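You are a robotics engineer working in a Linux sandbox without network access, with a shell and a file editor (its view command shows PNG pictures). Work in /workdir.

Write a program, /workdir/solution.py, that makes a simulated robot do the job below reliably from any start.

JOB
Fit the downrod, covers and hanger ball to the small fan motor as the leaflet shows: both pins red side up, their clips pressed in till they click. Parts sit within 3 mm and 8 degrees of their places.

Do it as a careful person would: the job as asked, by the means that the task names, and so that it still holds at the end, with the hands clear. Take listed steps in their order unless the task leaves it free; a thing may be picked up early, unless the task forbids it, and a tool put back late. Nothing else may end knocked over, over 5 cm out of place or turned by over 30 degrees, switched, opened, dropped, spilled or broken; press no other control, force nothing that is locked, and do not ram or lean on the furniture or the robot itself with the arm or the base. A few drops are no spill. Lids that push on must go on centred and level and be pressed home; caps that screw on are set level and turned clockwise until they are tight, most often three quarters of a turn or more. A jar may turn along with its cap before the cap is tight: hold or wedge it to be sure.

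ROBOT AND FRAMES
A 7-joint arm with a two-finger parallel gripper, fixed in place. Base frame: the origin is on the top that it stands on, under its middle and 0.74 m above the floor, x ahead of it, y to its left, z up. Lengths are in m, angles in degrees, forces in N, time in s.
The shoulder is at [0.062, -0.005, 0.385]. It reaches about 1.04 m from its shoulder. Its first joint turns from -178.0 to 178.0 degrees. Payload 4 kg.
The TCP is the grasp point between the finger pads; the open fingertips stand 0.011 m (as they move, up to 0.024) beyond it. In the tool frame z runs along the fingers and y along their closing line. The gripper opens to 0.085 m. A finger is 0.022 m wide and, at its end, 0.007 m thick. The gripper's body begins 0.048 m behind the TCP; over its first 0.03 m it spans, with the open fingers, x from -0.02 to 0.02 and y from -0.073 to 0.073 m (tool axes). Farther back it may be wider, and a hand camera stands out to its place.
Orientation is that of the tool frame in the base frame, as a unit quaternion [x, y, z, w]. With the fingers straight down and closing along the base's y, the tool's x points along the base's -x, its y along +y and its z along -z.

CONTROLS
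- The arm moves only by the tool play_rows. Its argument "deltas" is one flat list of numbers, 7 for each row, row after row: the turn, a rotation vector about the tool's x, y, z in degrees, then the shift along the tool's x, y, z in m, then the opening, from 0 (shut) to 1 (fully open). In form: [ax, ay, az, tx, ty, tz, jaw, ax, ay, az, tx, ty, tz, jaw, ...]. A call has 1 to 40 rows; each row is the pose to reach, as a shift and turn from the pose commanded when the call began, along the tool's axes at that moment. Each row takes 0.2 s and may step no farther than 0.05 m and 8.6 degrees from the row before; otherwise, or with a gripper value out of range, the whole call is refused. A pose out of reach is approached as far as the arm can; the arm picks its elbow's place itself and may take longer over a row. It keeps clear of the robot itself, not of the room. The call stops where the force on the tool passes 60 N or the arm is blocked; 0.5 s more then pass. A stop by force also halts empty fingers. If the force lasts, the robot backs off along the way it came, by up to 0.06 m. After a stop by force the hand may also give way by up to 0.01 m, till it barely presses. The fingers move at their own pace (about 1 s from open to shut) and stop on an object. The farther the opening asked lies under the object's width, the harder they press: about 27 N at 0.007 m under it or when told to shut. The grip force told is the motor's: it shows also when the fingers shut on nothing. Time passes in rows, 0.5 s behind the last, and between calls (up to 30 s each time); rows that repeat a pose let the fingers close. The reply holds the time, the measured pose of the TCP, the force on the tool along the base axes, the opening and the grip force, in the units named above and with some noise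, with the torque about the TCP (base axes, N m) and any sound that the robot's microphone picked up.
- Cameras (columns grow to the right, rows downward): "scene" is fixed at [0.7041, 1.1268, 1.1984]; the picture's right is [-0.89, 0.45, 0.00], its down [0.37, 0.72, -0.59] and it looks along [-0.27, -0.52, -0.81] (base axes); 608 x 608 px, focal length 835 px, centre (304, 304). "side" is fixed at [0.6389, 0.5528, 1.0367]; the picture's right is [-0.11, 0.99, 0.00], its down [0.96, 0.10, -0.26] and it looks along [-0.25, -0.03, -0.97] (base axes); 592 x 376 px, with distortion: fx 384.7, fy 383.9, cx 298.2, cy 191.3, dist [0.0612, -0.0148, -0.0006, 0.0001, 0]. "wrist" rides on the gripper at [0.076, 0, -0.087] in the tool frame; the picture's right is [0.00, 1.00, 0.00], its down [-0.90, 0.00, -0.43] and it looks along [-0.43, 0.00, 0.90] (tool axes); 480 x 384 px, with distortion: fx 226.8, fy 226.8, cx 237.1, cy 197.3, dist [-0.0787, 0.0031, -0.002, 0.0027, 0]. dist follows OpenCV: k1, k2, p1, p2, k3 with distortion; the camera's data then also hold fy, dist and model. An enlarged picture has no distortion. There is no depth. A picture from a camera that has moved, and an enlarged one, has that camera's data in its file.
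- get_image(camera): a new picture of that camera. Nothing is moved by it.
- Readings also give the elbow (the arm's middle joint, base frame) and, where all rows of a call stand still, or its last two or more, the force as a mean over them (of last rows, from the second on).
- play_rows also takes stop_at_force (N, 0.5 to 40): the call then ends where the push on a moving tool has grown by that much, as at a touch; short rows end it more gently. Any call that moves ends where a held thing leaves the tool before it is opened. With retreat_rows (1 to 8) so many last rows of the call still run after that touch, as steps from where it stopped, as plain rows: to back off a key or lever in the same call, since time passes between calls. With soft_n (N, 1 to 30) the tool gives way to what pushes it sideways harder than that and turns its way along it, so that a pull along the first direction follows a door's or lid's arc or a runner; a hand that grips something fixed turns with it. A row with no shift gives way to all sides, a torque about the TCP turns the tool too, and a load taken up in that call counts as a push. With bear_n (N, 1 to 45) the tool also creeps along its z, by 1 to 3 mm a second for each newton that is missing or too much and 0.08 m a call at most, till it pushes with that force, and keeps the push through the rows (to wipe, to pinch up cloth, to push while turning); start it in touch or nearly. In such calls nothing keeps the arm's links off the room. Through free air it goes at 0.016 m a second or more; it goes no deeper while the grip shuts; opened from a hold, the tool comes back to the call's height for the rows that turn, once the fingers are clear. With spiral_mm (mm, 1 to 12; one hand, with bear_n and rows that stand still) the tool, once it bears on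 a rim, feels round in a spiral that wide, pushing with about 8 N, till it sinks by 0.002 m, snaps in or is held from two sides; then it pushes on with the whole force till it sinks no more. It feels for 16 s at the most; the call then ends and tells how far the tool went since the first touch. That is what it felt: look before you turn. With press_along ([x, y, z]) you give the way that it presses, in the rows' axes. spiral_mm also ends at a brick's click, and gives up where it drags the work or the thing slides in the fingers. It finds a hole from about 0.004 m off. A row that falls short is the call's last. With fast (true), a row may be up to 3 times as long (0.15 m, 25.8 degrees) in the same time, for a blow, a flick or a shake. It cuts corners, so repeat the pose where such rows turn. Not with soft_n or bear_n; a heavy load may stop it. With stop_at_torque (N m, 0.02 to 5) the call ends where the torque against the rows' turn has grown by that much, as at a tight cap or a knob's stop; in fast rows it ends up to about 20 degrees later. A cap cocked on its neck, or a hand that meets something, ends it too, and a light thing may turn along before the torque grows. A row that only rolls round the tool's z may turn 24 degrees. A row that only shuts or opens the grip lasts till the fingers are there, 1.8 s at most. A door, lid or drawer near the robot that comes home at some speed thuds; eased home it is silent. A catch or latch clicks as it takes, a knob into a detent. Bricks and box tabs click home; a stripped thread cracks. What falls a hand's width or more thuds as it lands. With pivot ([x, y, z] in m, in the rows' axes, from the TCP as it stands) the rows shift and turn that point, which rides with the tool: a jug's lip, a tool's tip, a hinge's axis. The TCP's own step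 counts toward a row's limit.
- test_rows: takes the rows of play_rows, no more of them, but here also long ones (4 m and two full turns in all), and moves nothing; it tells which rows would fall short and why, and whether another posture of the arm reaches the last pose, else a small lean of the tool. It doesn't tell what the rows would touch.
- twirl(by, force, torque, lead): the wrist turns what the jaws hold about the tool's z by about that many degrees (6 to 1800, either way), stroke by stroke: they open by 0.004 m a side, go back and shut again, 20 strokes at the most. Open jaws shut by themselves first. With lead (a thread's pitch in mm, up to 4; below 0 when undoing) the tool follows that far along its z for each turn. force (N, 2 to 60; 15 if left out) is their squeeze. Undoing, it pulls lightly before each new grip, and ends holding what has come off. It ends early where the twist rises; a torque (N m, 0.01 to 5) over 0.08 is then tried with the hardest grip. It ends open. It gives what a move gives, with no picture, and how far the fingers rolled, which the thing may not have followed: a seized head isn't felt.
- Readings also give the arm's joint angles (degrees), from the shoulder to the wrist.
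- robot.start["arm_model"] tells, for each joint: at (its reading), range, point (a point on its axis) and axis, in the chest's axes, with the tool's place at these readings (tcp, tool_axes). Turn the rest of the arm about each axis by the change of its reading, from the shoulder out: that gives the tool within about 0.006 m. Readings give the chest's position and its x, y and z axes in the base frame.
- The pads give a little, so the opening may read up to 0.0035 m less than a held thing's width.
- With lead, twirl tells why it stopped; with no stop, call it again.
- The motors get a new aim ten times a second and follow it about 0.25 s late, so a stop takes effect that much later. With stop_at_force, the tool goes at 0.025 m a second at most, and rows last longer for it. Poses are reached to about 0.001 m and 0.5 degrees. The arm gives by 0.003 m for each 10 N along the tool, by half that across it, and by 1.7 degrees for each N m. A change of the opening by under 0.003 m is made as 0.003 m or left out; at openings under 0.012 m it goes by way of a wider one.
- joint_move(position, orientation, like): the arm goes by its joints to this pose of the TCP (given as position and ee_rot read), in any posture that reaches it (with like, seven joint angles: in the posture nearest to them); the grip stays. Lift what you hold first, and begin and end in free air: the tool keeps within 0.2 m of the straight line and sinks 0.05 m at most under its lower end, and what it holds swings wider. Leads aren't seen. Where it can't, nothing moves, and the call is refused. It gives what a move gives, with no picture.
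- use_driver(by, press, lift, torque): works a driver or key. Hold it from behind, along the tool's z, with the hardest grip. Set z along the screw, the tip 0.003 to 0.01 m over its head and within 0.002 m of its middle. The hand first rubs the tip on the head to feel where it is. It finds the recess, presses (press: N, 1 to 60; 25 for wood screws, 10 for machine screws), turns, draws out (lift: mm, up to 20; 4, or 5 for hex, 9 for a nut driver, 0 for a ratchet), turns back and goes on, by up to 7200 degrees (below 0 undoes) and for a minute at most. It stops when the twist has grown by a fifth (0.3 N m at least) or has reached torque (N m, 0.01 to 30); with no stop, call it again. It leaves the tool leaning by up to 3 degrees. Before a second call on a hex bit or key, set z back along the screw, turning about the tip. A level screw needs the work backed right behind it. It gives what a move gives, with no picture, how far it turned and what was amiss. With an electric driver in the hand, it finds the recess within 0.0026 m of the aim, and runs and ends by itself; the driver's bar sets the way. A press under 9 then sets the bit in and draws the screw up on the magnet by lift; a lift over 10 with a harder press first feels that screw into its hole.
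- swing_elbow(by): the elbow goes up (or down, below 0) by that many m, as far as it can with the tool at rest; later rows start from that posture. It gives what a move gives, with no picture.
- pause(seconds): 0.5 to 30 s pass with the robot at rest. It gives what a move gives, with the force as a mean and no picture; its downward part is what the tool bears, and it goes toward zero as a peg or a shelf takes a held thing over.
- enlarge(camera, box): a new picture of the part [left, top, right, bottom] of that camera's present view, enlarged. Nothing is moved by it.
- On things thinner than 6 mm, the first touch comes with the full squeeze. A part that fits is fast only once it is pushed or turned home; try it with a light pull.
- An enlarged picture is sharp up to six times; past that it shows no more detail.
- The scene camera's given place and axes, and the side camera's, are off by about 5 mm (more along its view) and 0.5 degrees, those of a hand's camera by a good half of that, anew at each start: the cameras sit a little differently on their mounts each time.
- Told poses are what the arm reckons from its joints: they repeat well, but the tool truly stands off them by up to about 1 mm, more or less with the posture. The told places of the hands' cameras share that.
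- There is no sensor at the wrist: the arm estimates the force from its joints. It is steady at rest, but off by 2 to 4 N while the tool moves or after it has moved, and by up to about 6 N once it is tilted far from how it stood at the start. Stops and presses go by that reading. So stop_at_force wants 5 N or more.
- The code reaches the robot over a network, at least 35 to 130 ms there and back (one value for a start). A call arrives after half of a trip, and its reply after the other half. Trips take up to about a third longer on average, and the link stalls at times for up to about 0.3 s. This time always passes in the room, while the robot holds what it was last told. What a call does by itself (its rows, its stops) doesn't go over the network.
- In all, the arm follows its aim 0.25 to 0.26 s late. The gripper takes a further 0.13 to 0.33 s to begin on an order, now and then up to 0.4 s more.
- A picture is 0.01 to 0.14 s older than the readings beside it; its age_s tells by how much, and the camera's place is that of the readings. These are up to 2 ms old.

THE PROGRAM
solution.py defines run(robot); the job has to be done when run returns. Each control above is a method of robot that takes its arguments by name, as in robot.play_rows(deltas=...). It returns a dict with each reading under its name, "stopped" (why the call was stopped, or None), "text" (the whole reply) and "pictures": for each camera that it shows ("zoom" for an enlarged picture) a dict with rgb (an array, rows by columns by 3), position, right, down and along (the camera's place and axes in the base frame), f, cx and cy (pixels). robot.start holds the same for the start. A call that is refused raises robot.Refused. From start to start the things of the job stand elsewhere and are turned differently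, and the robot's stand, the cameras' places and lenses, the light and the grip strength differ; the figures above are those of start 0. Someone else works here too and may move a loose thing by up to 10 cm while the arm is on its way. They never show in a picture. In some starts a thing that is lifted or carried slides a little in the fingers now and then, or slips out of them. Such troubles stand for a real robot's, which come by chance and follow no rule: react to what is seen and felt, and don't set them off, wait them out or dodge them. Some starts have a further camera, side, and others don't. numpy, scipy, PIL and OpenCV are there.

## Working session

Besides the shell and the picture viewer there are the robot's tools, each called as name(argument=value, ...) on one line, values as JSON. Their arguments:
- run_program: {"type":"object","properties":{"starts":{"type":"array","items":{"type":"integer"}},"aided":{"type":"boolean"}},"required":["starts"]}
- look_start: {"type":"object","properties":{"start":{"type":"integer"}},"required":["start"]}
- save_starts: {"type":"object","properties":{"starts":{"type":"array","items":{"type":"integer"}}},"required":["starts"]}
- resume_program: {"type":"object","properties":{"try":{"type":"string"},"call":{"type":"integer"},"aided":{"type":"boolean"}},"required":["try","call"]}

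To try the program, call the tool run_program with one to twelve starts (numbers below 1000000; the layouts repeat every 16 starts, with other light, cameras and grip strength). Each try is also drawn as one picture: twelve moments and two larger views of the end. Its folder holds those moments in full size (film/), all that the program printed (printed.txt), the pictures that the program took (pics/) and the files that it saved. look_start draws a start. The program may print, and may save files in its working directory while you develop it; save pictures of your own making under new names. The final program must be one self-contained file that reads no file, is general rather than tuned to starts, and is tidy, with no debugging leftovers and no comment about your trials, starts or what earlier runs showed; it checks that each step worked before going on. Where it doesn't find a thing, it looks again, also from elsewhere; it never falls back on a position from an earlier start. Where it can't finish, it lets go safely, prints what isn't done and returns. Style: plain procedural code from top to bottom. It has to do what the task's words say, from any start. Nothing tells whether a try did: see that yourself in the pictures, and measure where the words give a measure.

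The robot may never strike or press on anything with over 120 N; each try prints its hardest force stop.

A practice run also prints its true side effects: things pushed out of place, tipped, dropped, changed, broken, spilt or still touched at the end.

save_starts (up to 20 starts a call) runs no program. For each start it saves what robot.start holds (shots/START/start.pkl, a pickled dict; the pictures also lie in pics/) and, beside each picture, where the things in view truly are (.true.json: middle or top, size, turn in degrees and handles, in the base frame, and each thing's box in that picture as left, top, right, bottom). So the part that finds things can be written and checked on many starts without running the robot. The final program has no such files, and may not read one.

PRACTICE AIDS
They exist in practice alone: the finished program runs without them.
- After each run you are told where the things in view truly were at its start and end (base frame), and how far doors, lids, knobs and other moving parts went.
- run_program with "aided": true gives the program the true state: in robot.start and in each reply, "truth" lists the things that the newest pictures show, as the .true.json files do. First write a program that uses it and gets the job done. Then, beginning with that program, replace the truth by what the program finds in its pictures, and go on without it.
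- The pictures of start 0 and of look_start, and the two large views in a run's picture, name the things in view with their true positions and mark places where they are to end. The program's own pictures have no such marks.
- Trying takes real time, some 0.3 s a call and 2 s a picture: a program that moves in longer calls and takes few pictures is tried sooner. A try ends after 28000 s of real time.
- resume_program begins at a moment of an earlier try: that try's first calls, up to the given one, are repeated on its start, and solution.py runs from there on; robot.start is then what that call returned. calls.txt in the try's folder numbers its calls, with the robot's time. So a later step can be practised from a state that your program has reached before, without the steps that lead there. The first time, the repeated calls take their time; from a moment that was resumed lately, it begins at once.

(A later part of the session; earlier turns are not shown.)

```bash
cd /workdir; cat src/h_fit.py
```

```text
# ---------------------------------------------------------------- places on the motor

# In the leaflet's order: what each part goes on, and its seat in that part's frame.
SEATS = {"rod": ("motor", (0, 0, 91)), "lower pin": ("motor", (SLEEVE, 0, LOWER_HOLE)),
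         "lower clip": ("lower pin", (-PIN_HOLE, 0, -9.8)), "cover": ("rod", (0, 0, -9)), "ring": ("cover", (0, 0, 62)),
         "canopy": ("cover", (0, 0, 72)), "ball": ("rod", (0, 0, 104)), "upper pin": ("ball", (SLEEVE, 0, BALL_HOLE)),
         "upper clip": ("upper pin", (-PIN_HOLE, 0, -9.8))}
# Parts that are lined up with the motor however their hosts have turned, and the point of the host that they go by.
SQUARE_WITH_MOTOR = {"ball": (0, 0, 136), "upper pin": (0, 0, BALL_HOLE),
                     "lower clip": (-PIN_HOLE, 0, 0), "upper clip": (-PIN_HOLE, 0, 0)}
# How far from its seat a part is halted to be lined up, and from where on it has entered its way there.
HALTS = dict(rod=(62, 46, 40, 35), pin=(58, 51, 48.5, 46), clip=(24, 21, 18, 15.3), cover=(185, 168, 163, 112),
             ring=(120, 104, 36, 30), canopy=(110, 94, 24, 19), ball=(72, 60, 55, 51))
ENTRY = dict(rod=32, pin=42, clip=12, cover=160, ring=99, canopy=89, ball=48)
# The point of a part to look at while it is fitted, and how much round it.
FOCUS = dict(rod=((0, 0, 10), 110), pin=((-30, 0, 0), 90), clip=((0, 3, 12), 55), cover=((0, 0, 45), 150),
             ring=((0, 0, 0), 100), canopy=((0, 0, 20), 150), ball=((0, 0, 15), 100))
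# How far a fitted part may have shifted since it was last seen.
PLAY = dict(rod=(0.2, 0.2, 0.2, 0.6, 0.6, 1), pin=(0.8, 0.3, 0.3, 2.5, 0.6, 0.6), clip=(1, 1, 1.5, 3, 3, 4),
            cover=(0.6, 0.6, 0.5, 0.6, 0.6, 1), ring=(0.6, 0.6, 1, 1, 1, 1), canopy=(0.8, 0.8, 1, 1, 1, 1),
            ball=(0.8, 0.8, 0.3, 0.5, 0.5, 0.7))
IN_THE_FINGERS = np.array([1.5, 0.4, 1.5, 1.5, 3, 1.5])


def way_out(name):
    """The direction, in the part's frame, from which it is pushed to its seat."""
    return X if kind(name) == "pin" else Z


def seat_of(name, short=0.0):
    """Where a part is to end, or so far short of that."""
    host, place = SEATS[name]
    T = things[host]["T"]
    if name in SQUARE_WITH_MOTOR:
        point, motor = SQUARE_WITH_MOTOR[name], things["motor"]["T"]
        T = shift(carry(T, point) - carry(motor, point)) @ motor
    return T @ shift(place + short * way_out(name))


def off_seat(name):
    return inverse(seat_of(name)) @ pose_of(name)


def misfit(name):
    """How far a part is short of its seat, how far beside the way to it, and by how much it is turned."""
    D = off_seat(name)
    short = float(D[:3, 3] @ way_out(name))
    angle = angle_between(D[:3, 2], Z) if things[name]["shape"].get("plain") else apart(D, np.eye(4))[1]
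    return short, float(np.linalg.norm(D[:3, 3] - short * way_out(name))), angle


def roll_of(name):
    """How far a pin or a clip is turned about the pin's axis."""
    return heading(off_seat(name)[1:3, 1])


def yaw_of(name):
    """How far a part is turned about the vertical."""
    return heading(off_seat(name)[:3, 0])


def is_seated(name):
    short, beside, angle = misfit(name)
    return np.hypot(short, beside) < 2.5 and angle < (4 if name in ("rod", "ball") else 6)


def is_entered(name):
    """Whether the part is so far on its way that it can only be moved along it."""
    short, beside, _ = misfit(name)
    return -10 < short < ENTRY[kind(name)] and beside < 12


def lies_in_hole(name):
    """Whether this is a pin so far in that it can only slide and roll."""
    return kind(name) == "pin" and is_entered(name) and misfit(name)[0] < 30


def stands_in_pin(name):
    """Whether this is a clip that has been let go with its leg in the pin's hole."""
    thing, (short, beside, _) = things[name], misfit(name)
    upright = angle_between(off_seat(name)[:3, 2], Z) < 30 and abs(yaw_of(name)) < 45
    return kind(name) == "clip" and not thing["held"] and not thing.get("lost") and -4 < short < 9 and beside < 6 and upright


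def stands_askew(name):
    """Whether a clip is out of line with its pin, and it is still worth trying to square it."""
    return stands_in_pin(name) and abs(yaw_of(name)) > 5 and things[name].get("squared", 0) < 4


def leans(name):
    """Whether a clip has rolled aside with its pin, and it is still worth trying to right them."""
    most = 2.5 if "clicked" in things[name] else 12
    return stands_in_pin(name) and abs(roll_of(name)) > most and things[name].get("righted", 0) < 3


def is_done(name):
    thing = things[name]
    return not thing["held"] and not thing.get("lost") and ("clicked" in thing if kind(name) == "clip" else is_seated(name))


# ---------------------------------------------------------------- watching the part at hand

def hosts_of(name):
    """The fitted parts to measure along with this one, each allowed its play, and the motor if it is near."""
    host = SEATS[name][0]
    free = [n for n in (host, "ball" if name == "upper clip" else "rod") if n not in ("motor", name)]
    for n in free:
        doubt(things[n], PLAY[kind(n)])
    return list(dict.fromkeys(free)), ["motor"] if name in ("rod", "lower pin", "lower clip", "cover") else []


def doubt_grip(body, way, spread):
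    return doubt(body, spread, inverse(body["T"]) @ shift(way["pinch"]))


def rolled_guesses(name):
    """Ways in which a pin may lie in its hole."""
    thing, short = things[name], misfit(name)[0]
    frame = inverse(tool_now()) if thing["held"] else np.eye(4)
    poses = [frame @ seat_of(name, s) @ turn(X, roll) for s in {0, 6, 3 * round(short / 3)} for roll in range(0, 360, 15)]
    return [doubt(dict(T=T, shape=thing["shape"], held=thing["held"]), [3, 0.5, 0.5, 8, 1, 1]) for T in poses]


def turned_guesses(name, rolls):
    """Ways in which a clip may stand in its pin's hole. Its straight leg alone would pass for a clip seen edge-on."""
    thing, hole = things[name], -np.array([0, 0, SEATS[name][1][2]])
    poses = [thing["T"] @ turned_about(turn(Z, yaw), hole, turn(X, roll)) for roll in rolls for yaw in range(-45, 46, 15)]
    return [doubt(dict(thing, T=T), 3 * np.array(PLAY["clip"])) for T in poses]


def slid_guesses(name):
    """Ways in which the held part may have slid down or swung between the pads, or been squared up by them."""
    thing = things[name]
    pinch, down, starts = thing["way"]["pinch"], unit(-tool_now()[2, :3] * [1, 0, 1]), [thing["T"]]
    if kind(name) == "pin":
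        face = max((side * thing["T"][:3, k] for k in (1, 2) for side in (1, -1)), key=lambda normal: normal[1])
        squared = turned_about(thing["T"], pinch, aligning(face, Y))
        starts = [squared, thing["T"]] if angle_between(face, Y) > 4 else [squared]
    poses = [shift(length * down) @ turned_about(T, pinch, turn(Y, angle))
             for T, angle, length in product(starts, range(-36, 37, 9), (0, 5, 10, 15))]
    return [doubt_grip(dict(T=T, shape=thing["shape"], held=True), thing["way"], 2 * IN_THE_FINGERS) for T in poses]


def finds_it_slid(name):
    """Looks whether the held part sits quite differently from what was thought, and if so takes note of that."""
    thing = things[name]
    views = both_cameras(middle_of(name), frame_size(thing["shape"]) + 30)
    before = best_fit(views, [thing], [thing], bystanders(), (0,))[0]
    quality, _, body = likeliest(views, name, rolled_guesses(name) if lies_in_hole(name) else slid_guesses(name))
    if quality < max(SEEN, before + 0.04):
        return False
    thing.update(T=body["T"], anchor=body["T"], quality=0.0)
    return True


def sees_load(name, free=(), fixed=(), wider=0.0):
    """Measures how the held part sits in the fingers, together with the given things. Returns whether it is seen.

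    The wrist camera alone tells little of a part's place between the pads: it only corrects what both cameras saw last."""
    thing, (point, size) = things[name], FOCUS[kind(name)]
    for again in (True, False):
        views = both_cameras(carry(pose_of(name), point), size + wider)
        wrist, scene = (share_in_sight(view, name) for view in views)
        if wrist + scene < 0.2:
            return True
        slack = 1.0 if scene > 0.2 else 0.1 if kind(name) == "clip" else 0.4
        thing["T"] = thing["T" if scene > 0.2 else "anchor"]
        doubt_grip(thing, thing["way"], IN_THE_FINGERS * [slack, 1, slack, 1, slack, 1])
        quality = observe(views, [name, *free], fixed)
        if quality > max(0.7, thing["quality"] - 0.07) or not (again and finds_it_slid(name)):
            break
    thing.update(quality=quality, anchor=thing["T" if scene > 0.2 else "anchor"])
    return quality > SEEN


def look_at_load(name, wider=0.0):
    """Measures the held part against what it is to go on."""
    if not sees_load(name, *hosts_of(name), wider):
        raise Trouble(f"the {name} is not seen in the fingers")


def has_slid(name):
    """Whether the part sits in the fingers too differently from the grip that was planned."""
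    way = things[name]["way"]
    distance, angle = apart(*(T @ shift(way["pinch"]) for T in (way["T"], inverse(things[name]["T"]))))
    return distance > 3 or angle > 6


def follow_motor():
    """Measures whether the motor has slid on the board, by the lowest part that shows, and moves all on it along."""
    stack = ["motor"] + [n for n in SEATS if is_entered(n) and not things[n]["held"] and not things[n].get("lost")]
    lead, height = ("ball", 220) if "ball" in stack else ("rod", 215) if "cover" in stack else ("motor", 105)
    before = doubt_resting(things[lead], [2, 2, 0.02, 0.01, 0.01, 0.7 if lead == "motor" else 0.05])["T"]
    observe(both_cameras(carry(things["motor"]["T"], height * Z), 90), [lead])
    slid = things[lead]["T"] @ inverse(before)
    for name in stack:
        things[name]["T"] = slid @ (before if name == lead else things[name]["T"])


def sees_in_place(name):
    """Measures a part that rests on the motor against what it rests on. Returns whether it is seen.

    A pin may have rolled, and a clip may have turned or have rolled with its pin."""
    thing, spread = things[name], 3 * np.array(PLAY[kind(name)])
    views = both_cameras(middle_of(name), frame_size(thing["shape"]) + 25)
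    if kind(name) == "clip" or lies_in_hole(name):
        before = best_fit(views, [doubt(thing, spread)], [thing], bystanders(), (0,))[0]
        if kind(name) == "clip":
            guesses = turned_guesses(name, (0,) if before > 0.75 else range(-60, 61, 10))
        else:
            guesses = [] if before > 0.75 else rolled_guesses(name)
        if guesses:
            quality, _, body = likeliest(views, name, guesses)
            if quality > before + 0.06:
                thing["T"] = body["T"]
    free, fixed = hosts_of(name)
    doubt(thing, spread)
    thing["quality"] = observe(views, [name, *free], fixed)
    return thing["quality"] > SEEN


def look_at_resting(name):
    thing = things[name]
    if is_entered(name):
        sees_in_place(name)
    else:
        tilt = 4 if kind(name) == "pin" else 2
        doubt_resting(thing, [1, 1, 0.7, 2, 2, 2] if kind(name) == "clip" else [2, 2, 1, tilt, tilt, 3])
        thing["quality"] = observe(both_cameras(middle_of(name), frame_size(thing["shape"])), [name])
    if thing["quality"] < SEEN:
        thing["lost"] = True
        raise Trouble(f"the {name} is not seen where it was")


def inspect_pin(name):
    """Looks down on a pin in its hole for how far it is in and where its red face points."""
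    look_from(carry(things[name]["T"], 5.5 * X), heading(seat_of(name)[:3, 0]), 0, 200)
    follow_motor()
    quality, _, body = likeliest(both_cameras(middle_of(name), 110), name, rolled_guesses(name))
    things[name].update(T=body["T"], lost=quality < SEEN)


def inspect_clip(name):
    """Looks at a clip in its pin face-on. Once it has clicked, its tilt is the best measure of the pin's roll."""
    thing, pin = things[name], SEATS[name][0]
    look_from(middle_of(name), heading(-seat_of(name)[:3, 0]), 25, 190)
    look_at_fitted(name)
    if "clicked" in thing and not thing["lost"]:
        things[pin]["T"] = things[pin]["T"] @ turn(X, roll_of(name) - roll_of(pin))


def look_at_fitted(name):
    """Measures a part that has been let go on the motor, if need be from other sides; if it is not there, it is lost."""
    thing, short = things[name], misfit(name)[0]
    sunk = shift(-short * seat_of(name)[:3, 2]) @ thing["T"]
    guesses = [thing["T"]] if kind(name) in ("pin", "clip") or short < 1 else [sunk, thing["T"]]
    for azimuth in (None, 0, 90, -90):
        if azimuth is not None:
            look_from(middle_of(name), outward(middle_of(name)) + azimuth, -5, 260)
        for thing["T"] in guesses:
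            thing["lost"] = not sees_in_place(name)
            if not thing["lost"]:
                return
    if lies_in_hole(name):
        inspect_pin(name)


# ---------------------------------------------------------------- taking and laying down

def steer(name, pose, **how):
    """Moves the held part from where it is seen to be to the pose."""
    return glide(pose @ inverse(pose_of(name)) @ rig["aim"], **how)


def withdraw(distance=50.0):
    """Takes the open hand away by the clearest of a few straight ways."""
    back, closing = -rig["aim"][:3, 2], rig["aim"][:3, 1]

    def room(way):
        poses = [shift(way * h) @ tool_now() for h in (3, 7, 12, 20, 30, distance)]
        return sum(min(hand_room(T, rig["width"], ["table"]), 4) for T in poses) - 100 * (not in_reach(poses[-1], 3))

    inward = unit((rig["arm"]["points"][0] - rig["aim"][:3, 3]) * [1, 1, 0])
    ways = [Z, back, unit(back + Z), unit(back + 0.5 * inward), unit(Z + 0.5 * inward), unit(back - 0.5 * back[2] * Z)]
    way = max(ways, key=room)
    glide(shift(10 * unit(way - closing * (way @ closing))) @ rig["aim"], shift(way * distance) @ rig["aim"], pace=8)


def ready_jaws(opening):
    """Orders an opening for the empty hand, once nothing stands between the fingers or close beside them.

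    The fingers would leave out a small change, so that is made by way of a wider opening."""
    openings = [opening + 8, opening] if 0.7 < abs(rig["width"] - opening) < 3.5 else [opening]
    for _ in range(5):
        if min(hand_room(tool_now(), width, ["table"]) for width in np.linspace(rig["width"], openings[0], 8)) > 5:
            break
        withdraw(35)
    for opening in openings:
        set_jaws(opening)


def let_go(name):
    """Opens the fingers and takes the hand away.

    For a clip they open no wider than the rod beside it allows, and leave it straight away from the pin, not to roll that."""
    thing = things[name]
    thing.update(T=pose_of(name), held=False)
    for opening in (5.5, 6.5, 8) if kind(name) == "clip" else (thing["way"]["opening"],):
        if rig["width"] < thing["gripped"] + 2:
            set_jaws(opening)
    if stands_in_pin(name):
        glide(shift(thing["T"][:3, :3] @ [0, 4, 17]) @ rig["aim"], pace=3, stop_at_force=10)
    withdraw()


def as_gripped(name):
< truncated lines 317-445 >
...ange(name)
    if not things[name]["held"]:
        for _, way in cheapest(grips(kind(name)), lambda way: cost_of_taking(name, way, things[name]["T"]), 12):
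            return way, None, None
    return None


def follow_plan(name, way, goal, place):
    """Takes the part as planned, and lays it down again if that is the plan. Returns whether it is held ready to be fitted."""
    entered = is_entered(name)
    if goal:
        way = aimed(name, way, goal)
    if held():
        things[name].update(way=way, anchor=things[name]["T"])
    elif not pick(name, way):
        return False
    elif not entered:
        lift(name)
    if has_slid(name):
        return False
    if place is not None:
        lay_down(name, place)
    elif goal is None:
        put_aside(name)
    return goal is not None


def fetch(name):
    """Gets the part into a grip in which it can be fitted. Where there is none, it looks at the part anew, once."""
    looked_anew = False
    for _ in range(12):
        lost = [n for n, thing in things.items() if thing.get("lost")]
        if lost and not held():
            search(lost, [middle_of(n) for n in lost])
        plan = choose_plan(name)
        if plan is None and held():
            free_hand()
        elif plan is None and (looked_anew or is_entered(name)):
            break
        elif plan is None:
            things[name]["lost"] = looked_anew = True
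        elif follow_plan(name, *plan):
            return
    raise Impasse(f"there is no way to take the {name}")


# ---------------------------------------------------------------- fitting parts

def push(name, short, force, pace=1.5):
    """Pushes the held part on till it is so far short of its seat. Returns whether it met that force first."""
    way = seat_of(name)[:3, :3] @ way_out(name)
    return glide(shift(way * (short - misfit(name)[0])) @ rig["aim"], pace=pace, stop_at_force=force)


def shows_clip(name, stations):
    """Whether the scene camera sees the clip at the first of these stations, and the hand can go through them all."""
    tools = [seat_of(name) @ shift(station) @ inverse(things[name]["T"]) for station in stations]
    points = hand_points(rig["width"])
    if not can_stand(tools[0], 4) or any(clearance(carry(T, points)) < 3 for T in steps_through(tools, 8)):
        return False
    view = dict(make_view(rig["cameras"]["scene"], "scene"), tool=tools[0], links=links(postures(tools[0], rig["joints"])[0], 14))
    return share_in_sight(view, name) > 0.45


def stations_of(name):
    """Where the part is halted on its way in, from its seat.

    A clip is first held where both cameras see it, the ball where it doesn't hide the rod from the wrist camera."""
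    halts, tool = [short * way_out(name) for short in HALTS[kind(name)]], inverse(things[name]["T"])
    if name == "ball":
        beside = halts[0] - 45 * unit(tool[:3, 0] * [1, 1, 0])
        return [beside, *halts] if can_stand(seat_of(name) @ shift(beside) @ tool, 10) else halts
    if kind(name) != "clip":
        return halts
    beside = np.array([-30.0, 0, 44])
    farther = (0, 0, 40), (-40, 0, 0), (-30, -40, 40), (-40, 0, 60), (-80, -40, 40)
    ways = [[beside]] + [[beside + step, beside] for step in farther]
    return next((way for way in ways if shows_clip(name, way)), ways[0]) + halts


def bring_in(name):
    """Carries the held part to its way in and along that till it is about to enter. Returns False if it slides on the way."""
    stations = stations_of(name)
    travel(seat_of(name) @ shift(stations[0]) @ inverse(things[name]["T"]))
    follow_motor()
    for here, onward in zip(stations, stations[1:]):
        look_at_load(name, wider=2 * np.linalg.norm(np.cross(here, way_out(name))))
        if has_slid(name) and not is_entered(name):
            return False
        if steer(name, seat_of(name) @ shift(onward), pace=3, stop_at_force=8):
            break
    return True


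def roll_by(pin, degrees):
    """Turns the hand about the axis of the pin's hole."""
    head, axis, angles = pose_of(pin)[:3, 3], seat_of(pin)[:3, 0], np.linspace(0, degrees, 2 + int(abs(degrees) / 10))[1:]
    glide(*[turned_about(rig["aim"], head, turn(axis, angle)) for angle in angles], pace=1, stop_at_force=8)


def roll_upright(name):
    """Rolls the held pin in its hole till it stands as this grip is to leave it."""
    for _ in range(4):
        look_at_load(name)
        roll = roll_of(name) - things[name]["way"]["roll"]
        if abs(roll) < 1.5:
            return
        roll_by(name, -np.clip(0.95 * roll, -90, 90))


def slide_home(name):
    """Pushes the part to its seat; where it catches on an edge, eases it back and tries a little to the side.

    A pin goes in short strokes, since one that has caught pushes the motor along."""
    end, caught, tries, stood = things[name]["way"]["short"], np.inf, 0, things["motor"]["T"]
    length, beyond, slack, step = (8, 1.2, 2, 0.5) if kind(name) == "pin" else (200, 0.6, 3.5, 0.9)
    for _ in range(40):
        left = misfit(name)[0]
        target = max(end - beyond, caught - length / 2 if left > caught else left - length)
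        stopped = push(name, target, min(7 + tries / 2, 10))
        if kind(name) == "pin":
            follow_motor()
        look_at_load(name)
        left = misfit(name)[0]
        blocked = stopped or left > target + slack
        if left < end + slack + (3.5 if blocked else -0.8):
            return
        if blocked:
            push(name, left + (3 if stopped else 5), 15)
            if left < caught - 2:
                if kind(name) != "pin":
                    look_at_load(name)
                    steer(name, seat_of(name, misfit(name)[0]), pace=1, stop_at_force=12)
                line, tries = rig["aim"][:3, 3], 0
            if tries == len(sidesteps(name, step)) or apart(stood, things["motor"]["T"])[0] > 15:
                break
            axes = seat_of(name)[:3, :3]
            aside = ((line - rig["aim"][:3, 3]) @ axes + sidesteps(name, step)[tries]) * (1 - way_out(name))
            glide(shift(axes @ aside) @ rig["aim"], pace=1)
            caught, tries = left, tries + 1
    raise Trouble(f"the {name} does not slide home")


def find_hole(name):
    """Sinks the clip's straight leg into the pin's hole."""
    for aside in sidesteps(name, 0.6)[:6]:
        push(name, min(misfit(name)[0], 5), 6, pace=0.8)
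        look_at_load(name)
        short, beside, _ = misfit(name)
        if short < 8 and beside < 2.2:
            return
        if short < 11.5 or abs(roll_of(SEATS[name][0])) > 10:
            break
        push(name, HALTS["clip"][-2], 15)
        look_at_load(name)
        steer(name, seat_of(name, HALTS["clip"][-1]) @ shift(aside), pace=3, stop_at_force=8)
    raise Trouble(f"the {name} does not find the pin's hole")


def press_down(name, line, length, give):
    """Presses a clip in small steps, the tool going down through a point, till it is heard to snap. Returns whether it was.

    It ends where the clip has given so much without a snap. Under load the arm yields to the side, which would twist
    the clip; each step makes up for that."""
    down, bias, rig["heard"] = -seat_of(name)[:3, 2], rig["force"], ""
    for _ in range(40):
        off, force = line - rig["tool"][:3, 3], np.linalg.norm(rig["force"] - bias)
        if force > 4:
            length = min(length, give - off @ down)
        if "snap" in rig["heard"] or force > 35 or -off @ down > length:
            break
        glide(shift(off + (1.2 - off @ down) * down) @ rig["aim"], pace=0.7)
    return "snap" in rig["heard"]


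def to_hole(name, point):
    """The level step that would bring a point of the clip to where it belongs, once the pin is fully home."""
    seat = seat_of(name) @ shift(-max(0.0, misfit(SEATS[name][0])[0] - 0.6), 0, 0)
    return seat[:3, :2] @ (point - carry(inverse(seat) @ pose_of(name), point))[:2]


def best_reach(name, ways):
    """The best of these ways for the empty hand to come to a clip in its pin; a tight one only if there is no other."""
    goal = goals_for(name, 30)[0]
    for slack in (0, 1, 2, 3):
        for _, way in cheapest(ways, lambda way: way["cost"] + cost_of_fitting(name, dict(way, slack=slack), goal, {}), 8):
            return way
    raise Trouble(f"there is no way to reach the {name}")


def reach_for_clip(name, way, point, depth):
    """Brings the empty fingers down to a clip that stands in its pin, lined up on this point of it."""
    seat = seat_of(name)

    def over_clip(height):
        return shift(carry(pose_of(name), point) - carry(seat, point - height * Z)) @ seat @ way["T"]

    ready_jaws(way["opening"])
    travel(over_clip(35))
    for height, pace in (14 - depth, 2), (-depth, 0.7):
        sees_in_place(name)
        glide(over_clip(height) @ inverse(tool_now()) @ rig["aim"], pace=pace, stop_at_force=5)


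def press_from_above(name):
    """Presses a clip that stands in its pin home with the fingertips."""
    reach_for_clip(name, best_reach(name, fingertip_presses()), LOOP_TOP, -1)
    line = rig["tool"][:3, 3] + to_hole(name, LOOP_TOP)
    snapped = press_down(name, line, max(misfit(name)[0], 0) + 6, 2.5)
    glide(shift(0, 0, 12) @ rig["tool"], pace=3)
    withdraw(40)
    if not snapped:
        raise Trouble(f"the {name} did not click")
    things[name].update(T=seat_of(name), clicked=True)


def square_up(name):
    """Shuts the fingers on the loop of a clip that stands askew in its pin, and turns it into line."""
    thing, yaw = things[name], yaw_of(name)
    thing["squared"] = thing.get("squared", 0) + 1
    square = best_reach(name, loop_pinches())
    way = best_reach(name, [dict(square, T=turn(Z, a) @ square["T"], cost=20 * abs(a - yaw), yaw=a)
                            for a in np.linspace(yaw, 0, 6)])
    reach_for_clip(name, way, 24 * Z, 0)
    set_jaws(0)
    glide(turned_about(rig["aim"], carry(thing["T"], 24 * Z), turn(Z, -way["yaw"])), pace=1, dwell=3, stop_at_force=8)
    thing.update(T=inverse(tool_now()) @ seat_of(name, misfit(name)[0]), held=True, gripped=rig["width"])
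    let_go(name)


def right_pin(name):
    """Takes a clip's pin by its head and sets it right. A clip that stands in it goes along."""
    thing, pin, goes_along = things[name], SEATS[name][0], stands_in_pin(name)
    free_hand()
    before = things[pin]["T"]
    thing["righted"] = thing.get("righted", 0) + goes_along
    fetch(pin)
    fit_held(pin)
    if goes_along:
        thing["T"] = things[pin]["T"] @ inverse(before) @ thing["T"]


def click_home(name):
    """Presses the held clip into its pin and, if that has rolled the pin, rolls it back.

    A clip that slides up between the pads instead of clicking is left standing in the pin."""
    thing, pin = things[name], SEATS[name][0]
    find_hole(name)
    centring, down = to_hole(name, np.zeros(3)), -seat_of(name)[:3, 2]
    unloaded, line = shift(centring) @ rig["aim"], rig["tool"][:3, 3] + centring
    if press_down(name, line, misfit(name)[0] + 4, 1.6):
        thing["clicked"] = True
    glide(shift(down * ((rig["tool"][:3, 3] - line) @ down + 0.3)) @ unloaded, pace=1.5)
    off = line - rig["tool"][:3, 3]
    glide(shift(off - down * (off @ down)) @ rig["aim"], pace=0.7)
    for _ in range(3):
        if not sees_in_place(pin) or abs(roll_of(pin)) < 3.5:
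            break
        roll_by(pin, -np.clip(0.9 * roll_of(pin), -5, 5))
    thing["T"] = inverse(tool_now()) @ seat_of(name, 0 if "clicked" in thing else 1.2)


def fit_held(name):
    """Fits the part that is held, lets go and looks at it. Does nothing more if it slides on its way there."""
    if not is_entered(name):
        if not bring_in(name):
            return
    elif kind(name) == "pin":
        roll_upright(name)
    else:
        look_at_load(name)
        steer(name, seat_of(name, misfit(name)[0] + 0.5), pace=3, stop_at_force=8)
    if kind(name) == "clip":
        click_home(name)
    else:
        slide_home(name)
    let_go(name)
    if kind(name) != "clip":
        look_at_fitted(name)


def back_off(name):
    """Gets the hand away from the work. A part that would stay where it is on its way in is left there."""
    if not held():
        return withdraw()
    short, beside, _ = misfit(name)
    if is_entered(name) and dict(clip="clicked" in things[name], pin=short < 22).get(kind(name), True):
        let_go(name)
    elif beside < 12 and short < HALTS[kind(name)][0]:
        push(name, HALTS[kind(name)][0], 15)


def free_hand():
    """Lets go of what is held, if anything: where it is, or else on the board."""
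    if held():
        back_off(held())
    if held():
        put_aside(held())


def recover(name):
    """After trouble, backs off and looks at what may have been upset. A clip is kept in the fingers."""
    back_off(held() or name)
    if held() and kind(held()) != "clip":
        put_aside(held())
    elif not held() and is_entered(name):
        look_at_fitted(name)
    if kind(name) == "clip" and not stands_in_pin(name) and lies_in_hole(SEATS[name][0]):
        inspect_pin(SEATS[name][0])


def work_on(name):
    """Does what the part, or for a clip its pin, needs next. Returns False if it needs nothing more."""
    if kind(name) == "clip" and (not is_done(SEATS[name][0]) or leans(name)):
        right_pin(name)
    elif stands_askew(name):
        square_up(name)
    elif is_done(name):
        return False
    elif stands_in_pin(name):
        press_from_above(name)
    else:
        fetch(name)
        fit_held(name)
    if stands_in_pin(name):
        inspect_clip(name)
    return True


def fit_part(name):
    """Works on the part till it is seen to be fitted; tries anew when something goes wrong."""
    troubled = False
    for _ in range(18):
        try:
            if troubled:
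                recover(name)
            troubled = False
            if not work_on(name):
                return
        except Impasse:
            raise
        except Trouble as trouble:
            print(f"Trying again: {trouble}.")
            troubled = True
    raise Impasse(f"the {name} could not be fitted")


def survey():
    """Finds the kit, measures the cameras on it and finds the parts."""
    find_kit()
    calibrate()
    over(230, -50)
    calibrate_scene_camera()
    for name in ("lower clip", "upper clip"):
        things[name] = estimate(holder_poses(name)[0], PLAY["clip"], SHAPES["clip"])
    search(["cover", "canopy", "rod", "ball", "ring", "lower pin", "upper pin"])


def run(robot):
    set_up(robot)
    left = list(SEATS)
    try:
        survey()
        while left:
            fit_part(left[0])
            if not is_seated(name := left.pop(0)):
                print(f"The {name} is in, but does not seem to stand square.")
    except (Trouble, robot.Refused) as trouble:
        print(f"Stopped: {trouble}. Not fitted: {', '.join(left)}.")
    with suppress(Trouble, robot.Refused):
        free_hand()
        glide(raised(rig["aim"], 60), stop_at_force=15)
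```

```bash
cd /workdir; sed -n 314,450p src/h_fit.py
```

```text
def as_gripped(name):
    """The pose in which a part is to be taken. A clip that leans in its block is set square, or it would jam there."""
    T = things[name]["T"]
    if kind(name) != "clip" or T[2, 2] < 0.95 or is_entered(name):
        return T
    across = kit()[:3, 0] * np.sign(kit()[:3, 0] @ T[:3, 0])
    return turned_about(T, carry(T, [0, 2.4, 5]), aligning(T[:3, 0], across))


def pick(name, way):
    """Comes down on the part and takes it. Returns False if it turns out not to lie as the grip needs it."""
    thing = things[name]
    if kind(name) == "clip":
        look_from(middle_of(name), heading(-thing["T"][:3, 0]), 25, 190)
        look_at_resting(name)
    ready_jaws(way["opening"])
    travel(above(thing["T"] @ way["T"], 45))
    for height in (15, 0):
        look_at_resting(name)
        if np.isinf(cost_of_taking(name, way, as_gripped(name), -0.8)):
            return False
        onto = as_gripped(name) @ way["T"]
        if glide(above(onto, height) @ inverse(tool_now()) @ rig["aim"], pace=3 if height else 1.5, stop_at_force=8):
            raise Trouble(f"the hand met something on its way to the {name}")
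    in_hand = shift((inverse(tool_now()) @ onto)[:3, 3] * [1, 0, 1]) @ inverse(way["T"])
    set_jaws(max(0.0, way["width"] - 8))
    if rig["width"] > way["width"] + 1:
        glide(rig["aim"], dwell=3)
    if not max(0.5, way["width"] - 4) < rig["width"] < way["width"] + 2.5:
        set_jaws(way["opening"])
        thing["lost"] = True
        raise Trouble(f"the fingers did not close on the {name}")
    thing.update(T=in_hand, anchor=in_hand, held=True, way=way, gripped=rig["width"])
    return True


def lift(name):
    """Lifts the part that was just taken; one that sticks is left where it is."""
    start = rig["aim"]
    if glide(shift(0, 0, 14) @ start, pace=2.5, stop_at_force=9 if kind(name) == "clip" else 20):
        glide(start, pace=2, stop_at_force=9)
        let_go(name)
        raise Trouble(f"the {name} sticks")
    glide(shift(0, 0, 30) @ start, raised(start, 45), pace=5)
    if not sees_load(name):
        raise Trouble(f"the {name} is not seen in the fingers")


def sidesteps(name, step):
    """Small steps to the sides of a part's way in, first across the edges of the cross holes."""
    first = Z if kind(name) == "pin" else X
    return [step * k * side for k in (1, 2, 3) for side in (first, -first, Y, -Y)]


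def lay_down(name, place):
    """Sets the held part down by feel, then looks how it has come to rest."""
    travel(shift(0, 0, 45) @ place @ inverse(things[name]["T"]))
    for height in (28, 14) if kind(name) in ("rod", "clip") else (6,):
        sees_load(name)
        steer(name, shift(0, 0, height) @ place, pace=4, stop_at_force=6)
    for aside in [0 * X] + sidesteps(name, 0.5):
        steer(name, shift(0, 0, -0.5) @ place @ shift(aside), pace=1.2, stop_at_force=6)
        if kind(name) != "clip" or pose_of(name)[2, 3] < place[2, 3] + 4:
            break
        steer(name, shift(0, 0, 13) @ place @ shift(aside), pace=2)
    let_go(name)
    if kind(name) != "clip":
        look_from(middle_of(name), outward(middle_of(name)), -10, 260)
        if not recognise(name, things[name]["T"], fallen=True):
            things[name]["lost"] = True


def put_aside(name):
    """Lays the held part down on an open spot: upright if the grip allows that, else as it hangs."""
    part, way = kind(name), present_grip(name)
    for gap, rest in product((0, 12), (rests(part)[0], grounded(part, pose_of(name)))):
        for poses in places(name, rest) if clears_floor(part, shift(0, 0, gap) @ rest, way) else []:
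            for _, place in cheapest(poses, lambda T: cost_of_taking(name, way, shift(0, 0, gap) @ T, -0.8), 18):
                return lay_down(name, shift(0, 0, gap) @ place)
    raise Impasse(f"there is no place to put the {name} down")


def goals_for(name, first, last=0.0):
    """The ways through which the part may go, from so far short of its seat to so far.

    A symmetric part may go in with a spin; a pin that lies rolled in its hole may be left with some of that roll."""
    options = [(0, 0, 0)]
    if things[name]["shape"].get("plain"):
        options = [(0, spin, 0) for spin in range(0, 360, 15)]
    elif name in ("rod", "ball"):
        options = [(abs(wrapped(spin - yaw_of(name))), spin, 0) for spin in (0, 180)]
    elif kind(name) == "pin" and is_entered(name):
        options += [(5 * abs(roll), 0, roll) for roll in range(-150, 151, 15) if abs(roll) < abs(roll_of(name)) - 20]
    stops = list(np.linspace(last, first, int((first - last) / 45) + 2))
    if kind(name) == "clip":
        stops.append(-2)
    return [dict(cost=cost, spin=spin, roll=roll, short=last,
                 poses=[seat_of(name, short) @ turn(Z, spin) @ turn(X, roll) for short in stops]) for cost, spin, roll in options]


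def aimed(name, way, goal):
    """The grip together with where it is to leave the part. A symmetric part's turn is counted from that goal."""
    thing, spin = things[name], turn(Z, goal["spin"])
    thing["T"] = thing["T"] @ inverse(spin)
    return dict(way, T=spin @ way["T"], short=goal["short"], roll=goal["roll"])


def exchange(name):
    """Names the other end of the rod its top, or gives the name of the first pin or clip to the second."""
    if name == "rod":
        things[name]["T"] = things[name]["T"] @ shift(0, 0, ROD_LENGTH) @ turn(Y, 180)
    else:
        twin = name.replace("lower", "upper")
        things[name], things[twin] = things[twin], things[name]


def choose_plan(name):
    """A grip, then either the goal to push the part to or the place to lay it down for a better grip.

    As a last resort there is neither: the part is just to be taken out of its corner."""
    if is_entered(name):
        rolled = kind(name) == "pin" and abs(roll_of(name)) > 5
        return plan_taking(name, goals_for(name, max(misfit(name)[0], 0)), False, rolling_grips() if rolled else ())
    choice = not things[name]["held"] and name in ("rod", "lower pin", "lower clip")
    for last, relay in product((0, 14) if kind(name) == "pin" else (0,), (False, True)):
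        for _ in range(1 + choice):
            if plan := plan_taking(name, goals_for(name, HALTS[kind(name)][0], last), relay):
                return plan
            if choice:
                exchange(name)
    if not things[name]["held"]:
        for _, way in cheapest(grips(kind(name)), lambda way: cost_of_taking(name, way, things[name]["T"]), 12):
            return way, None, None
    return None
```

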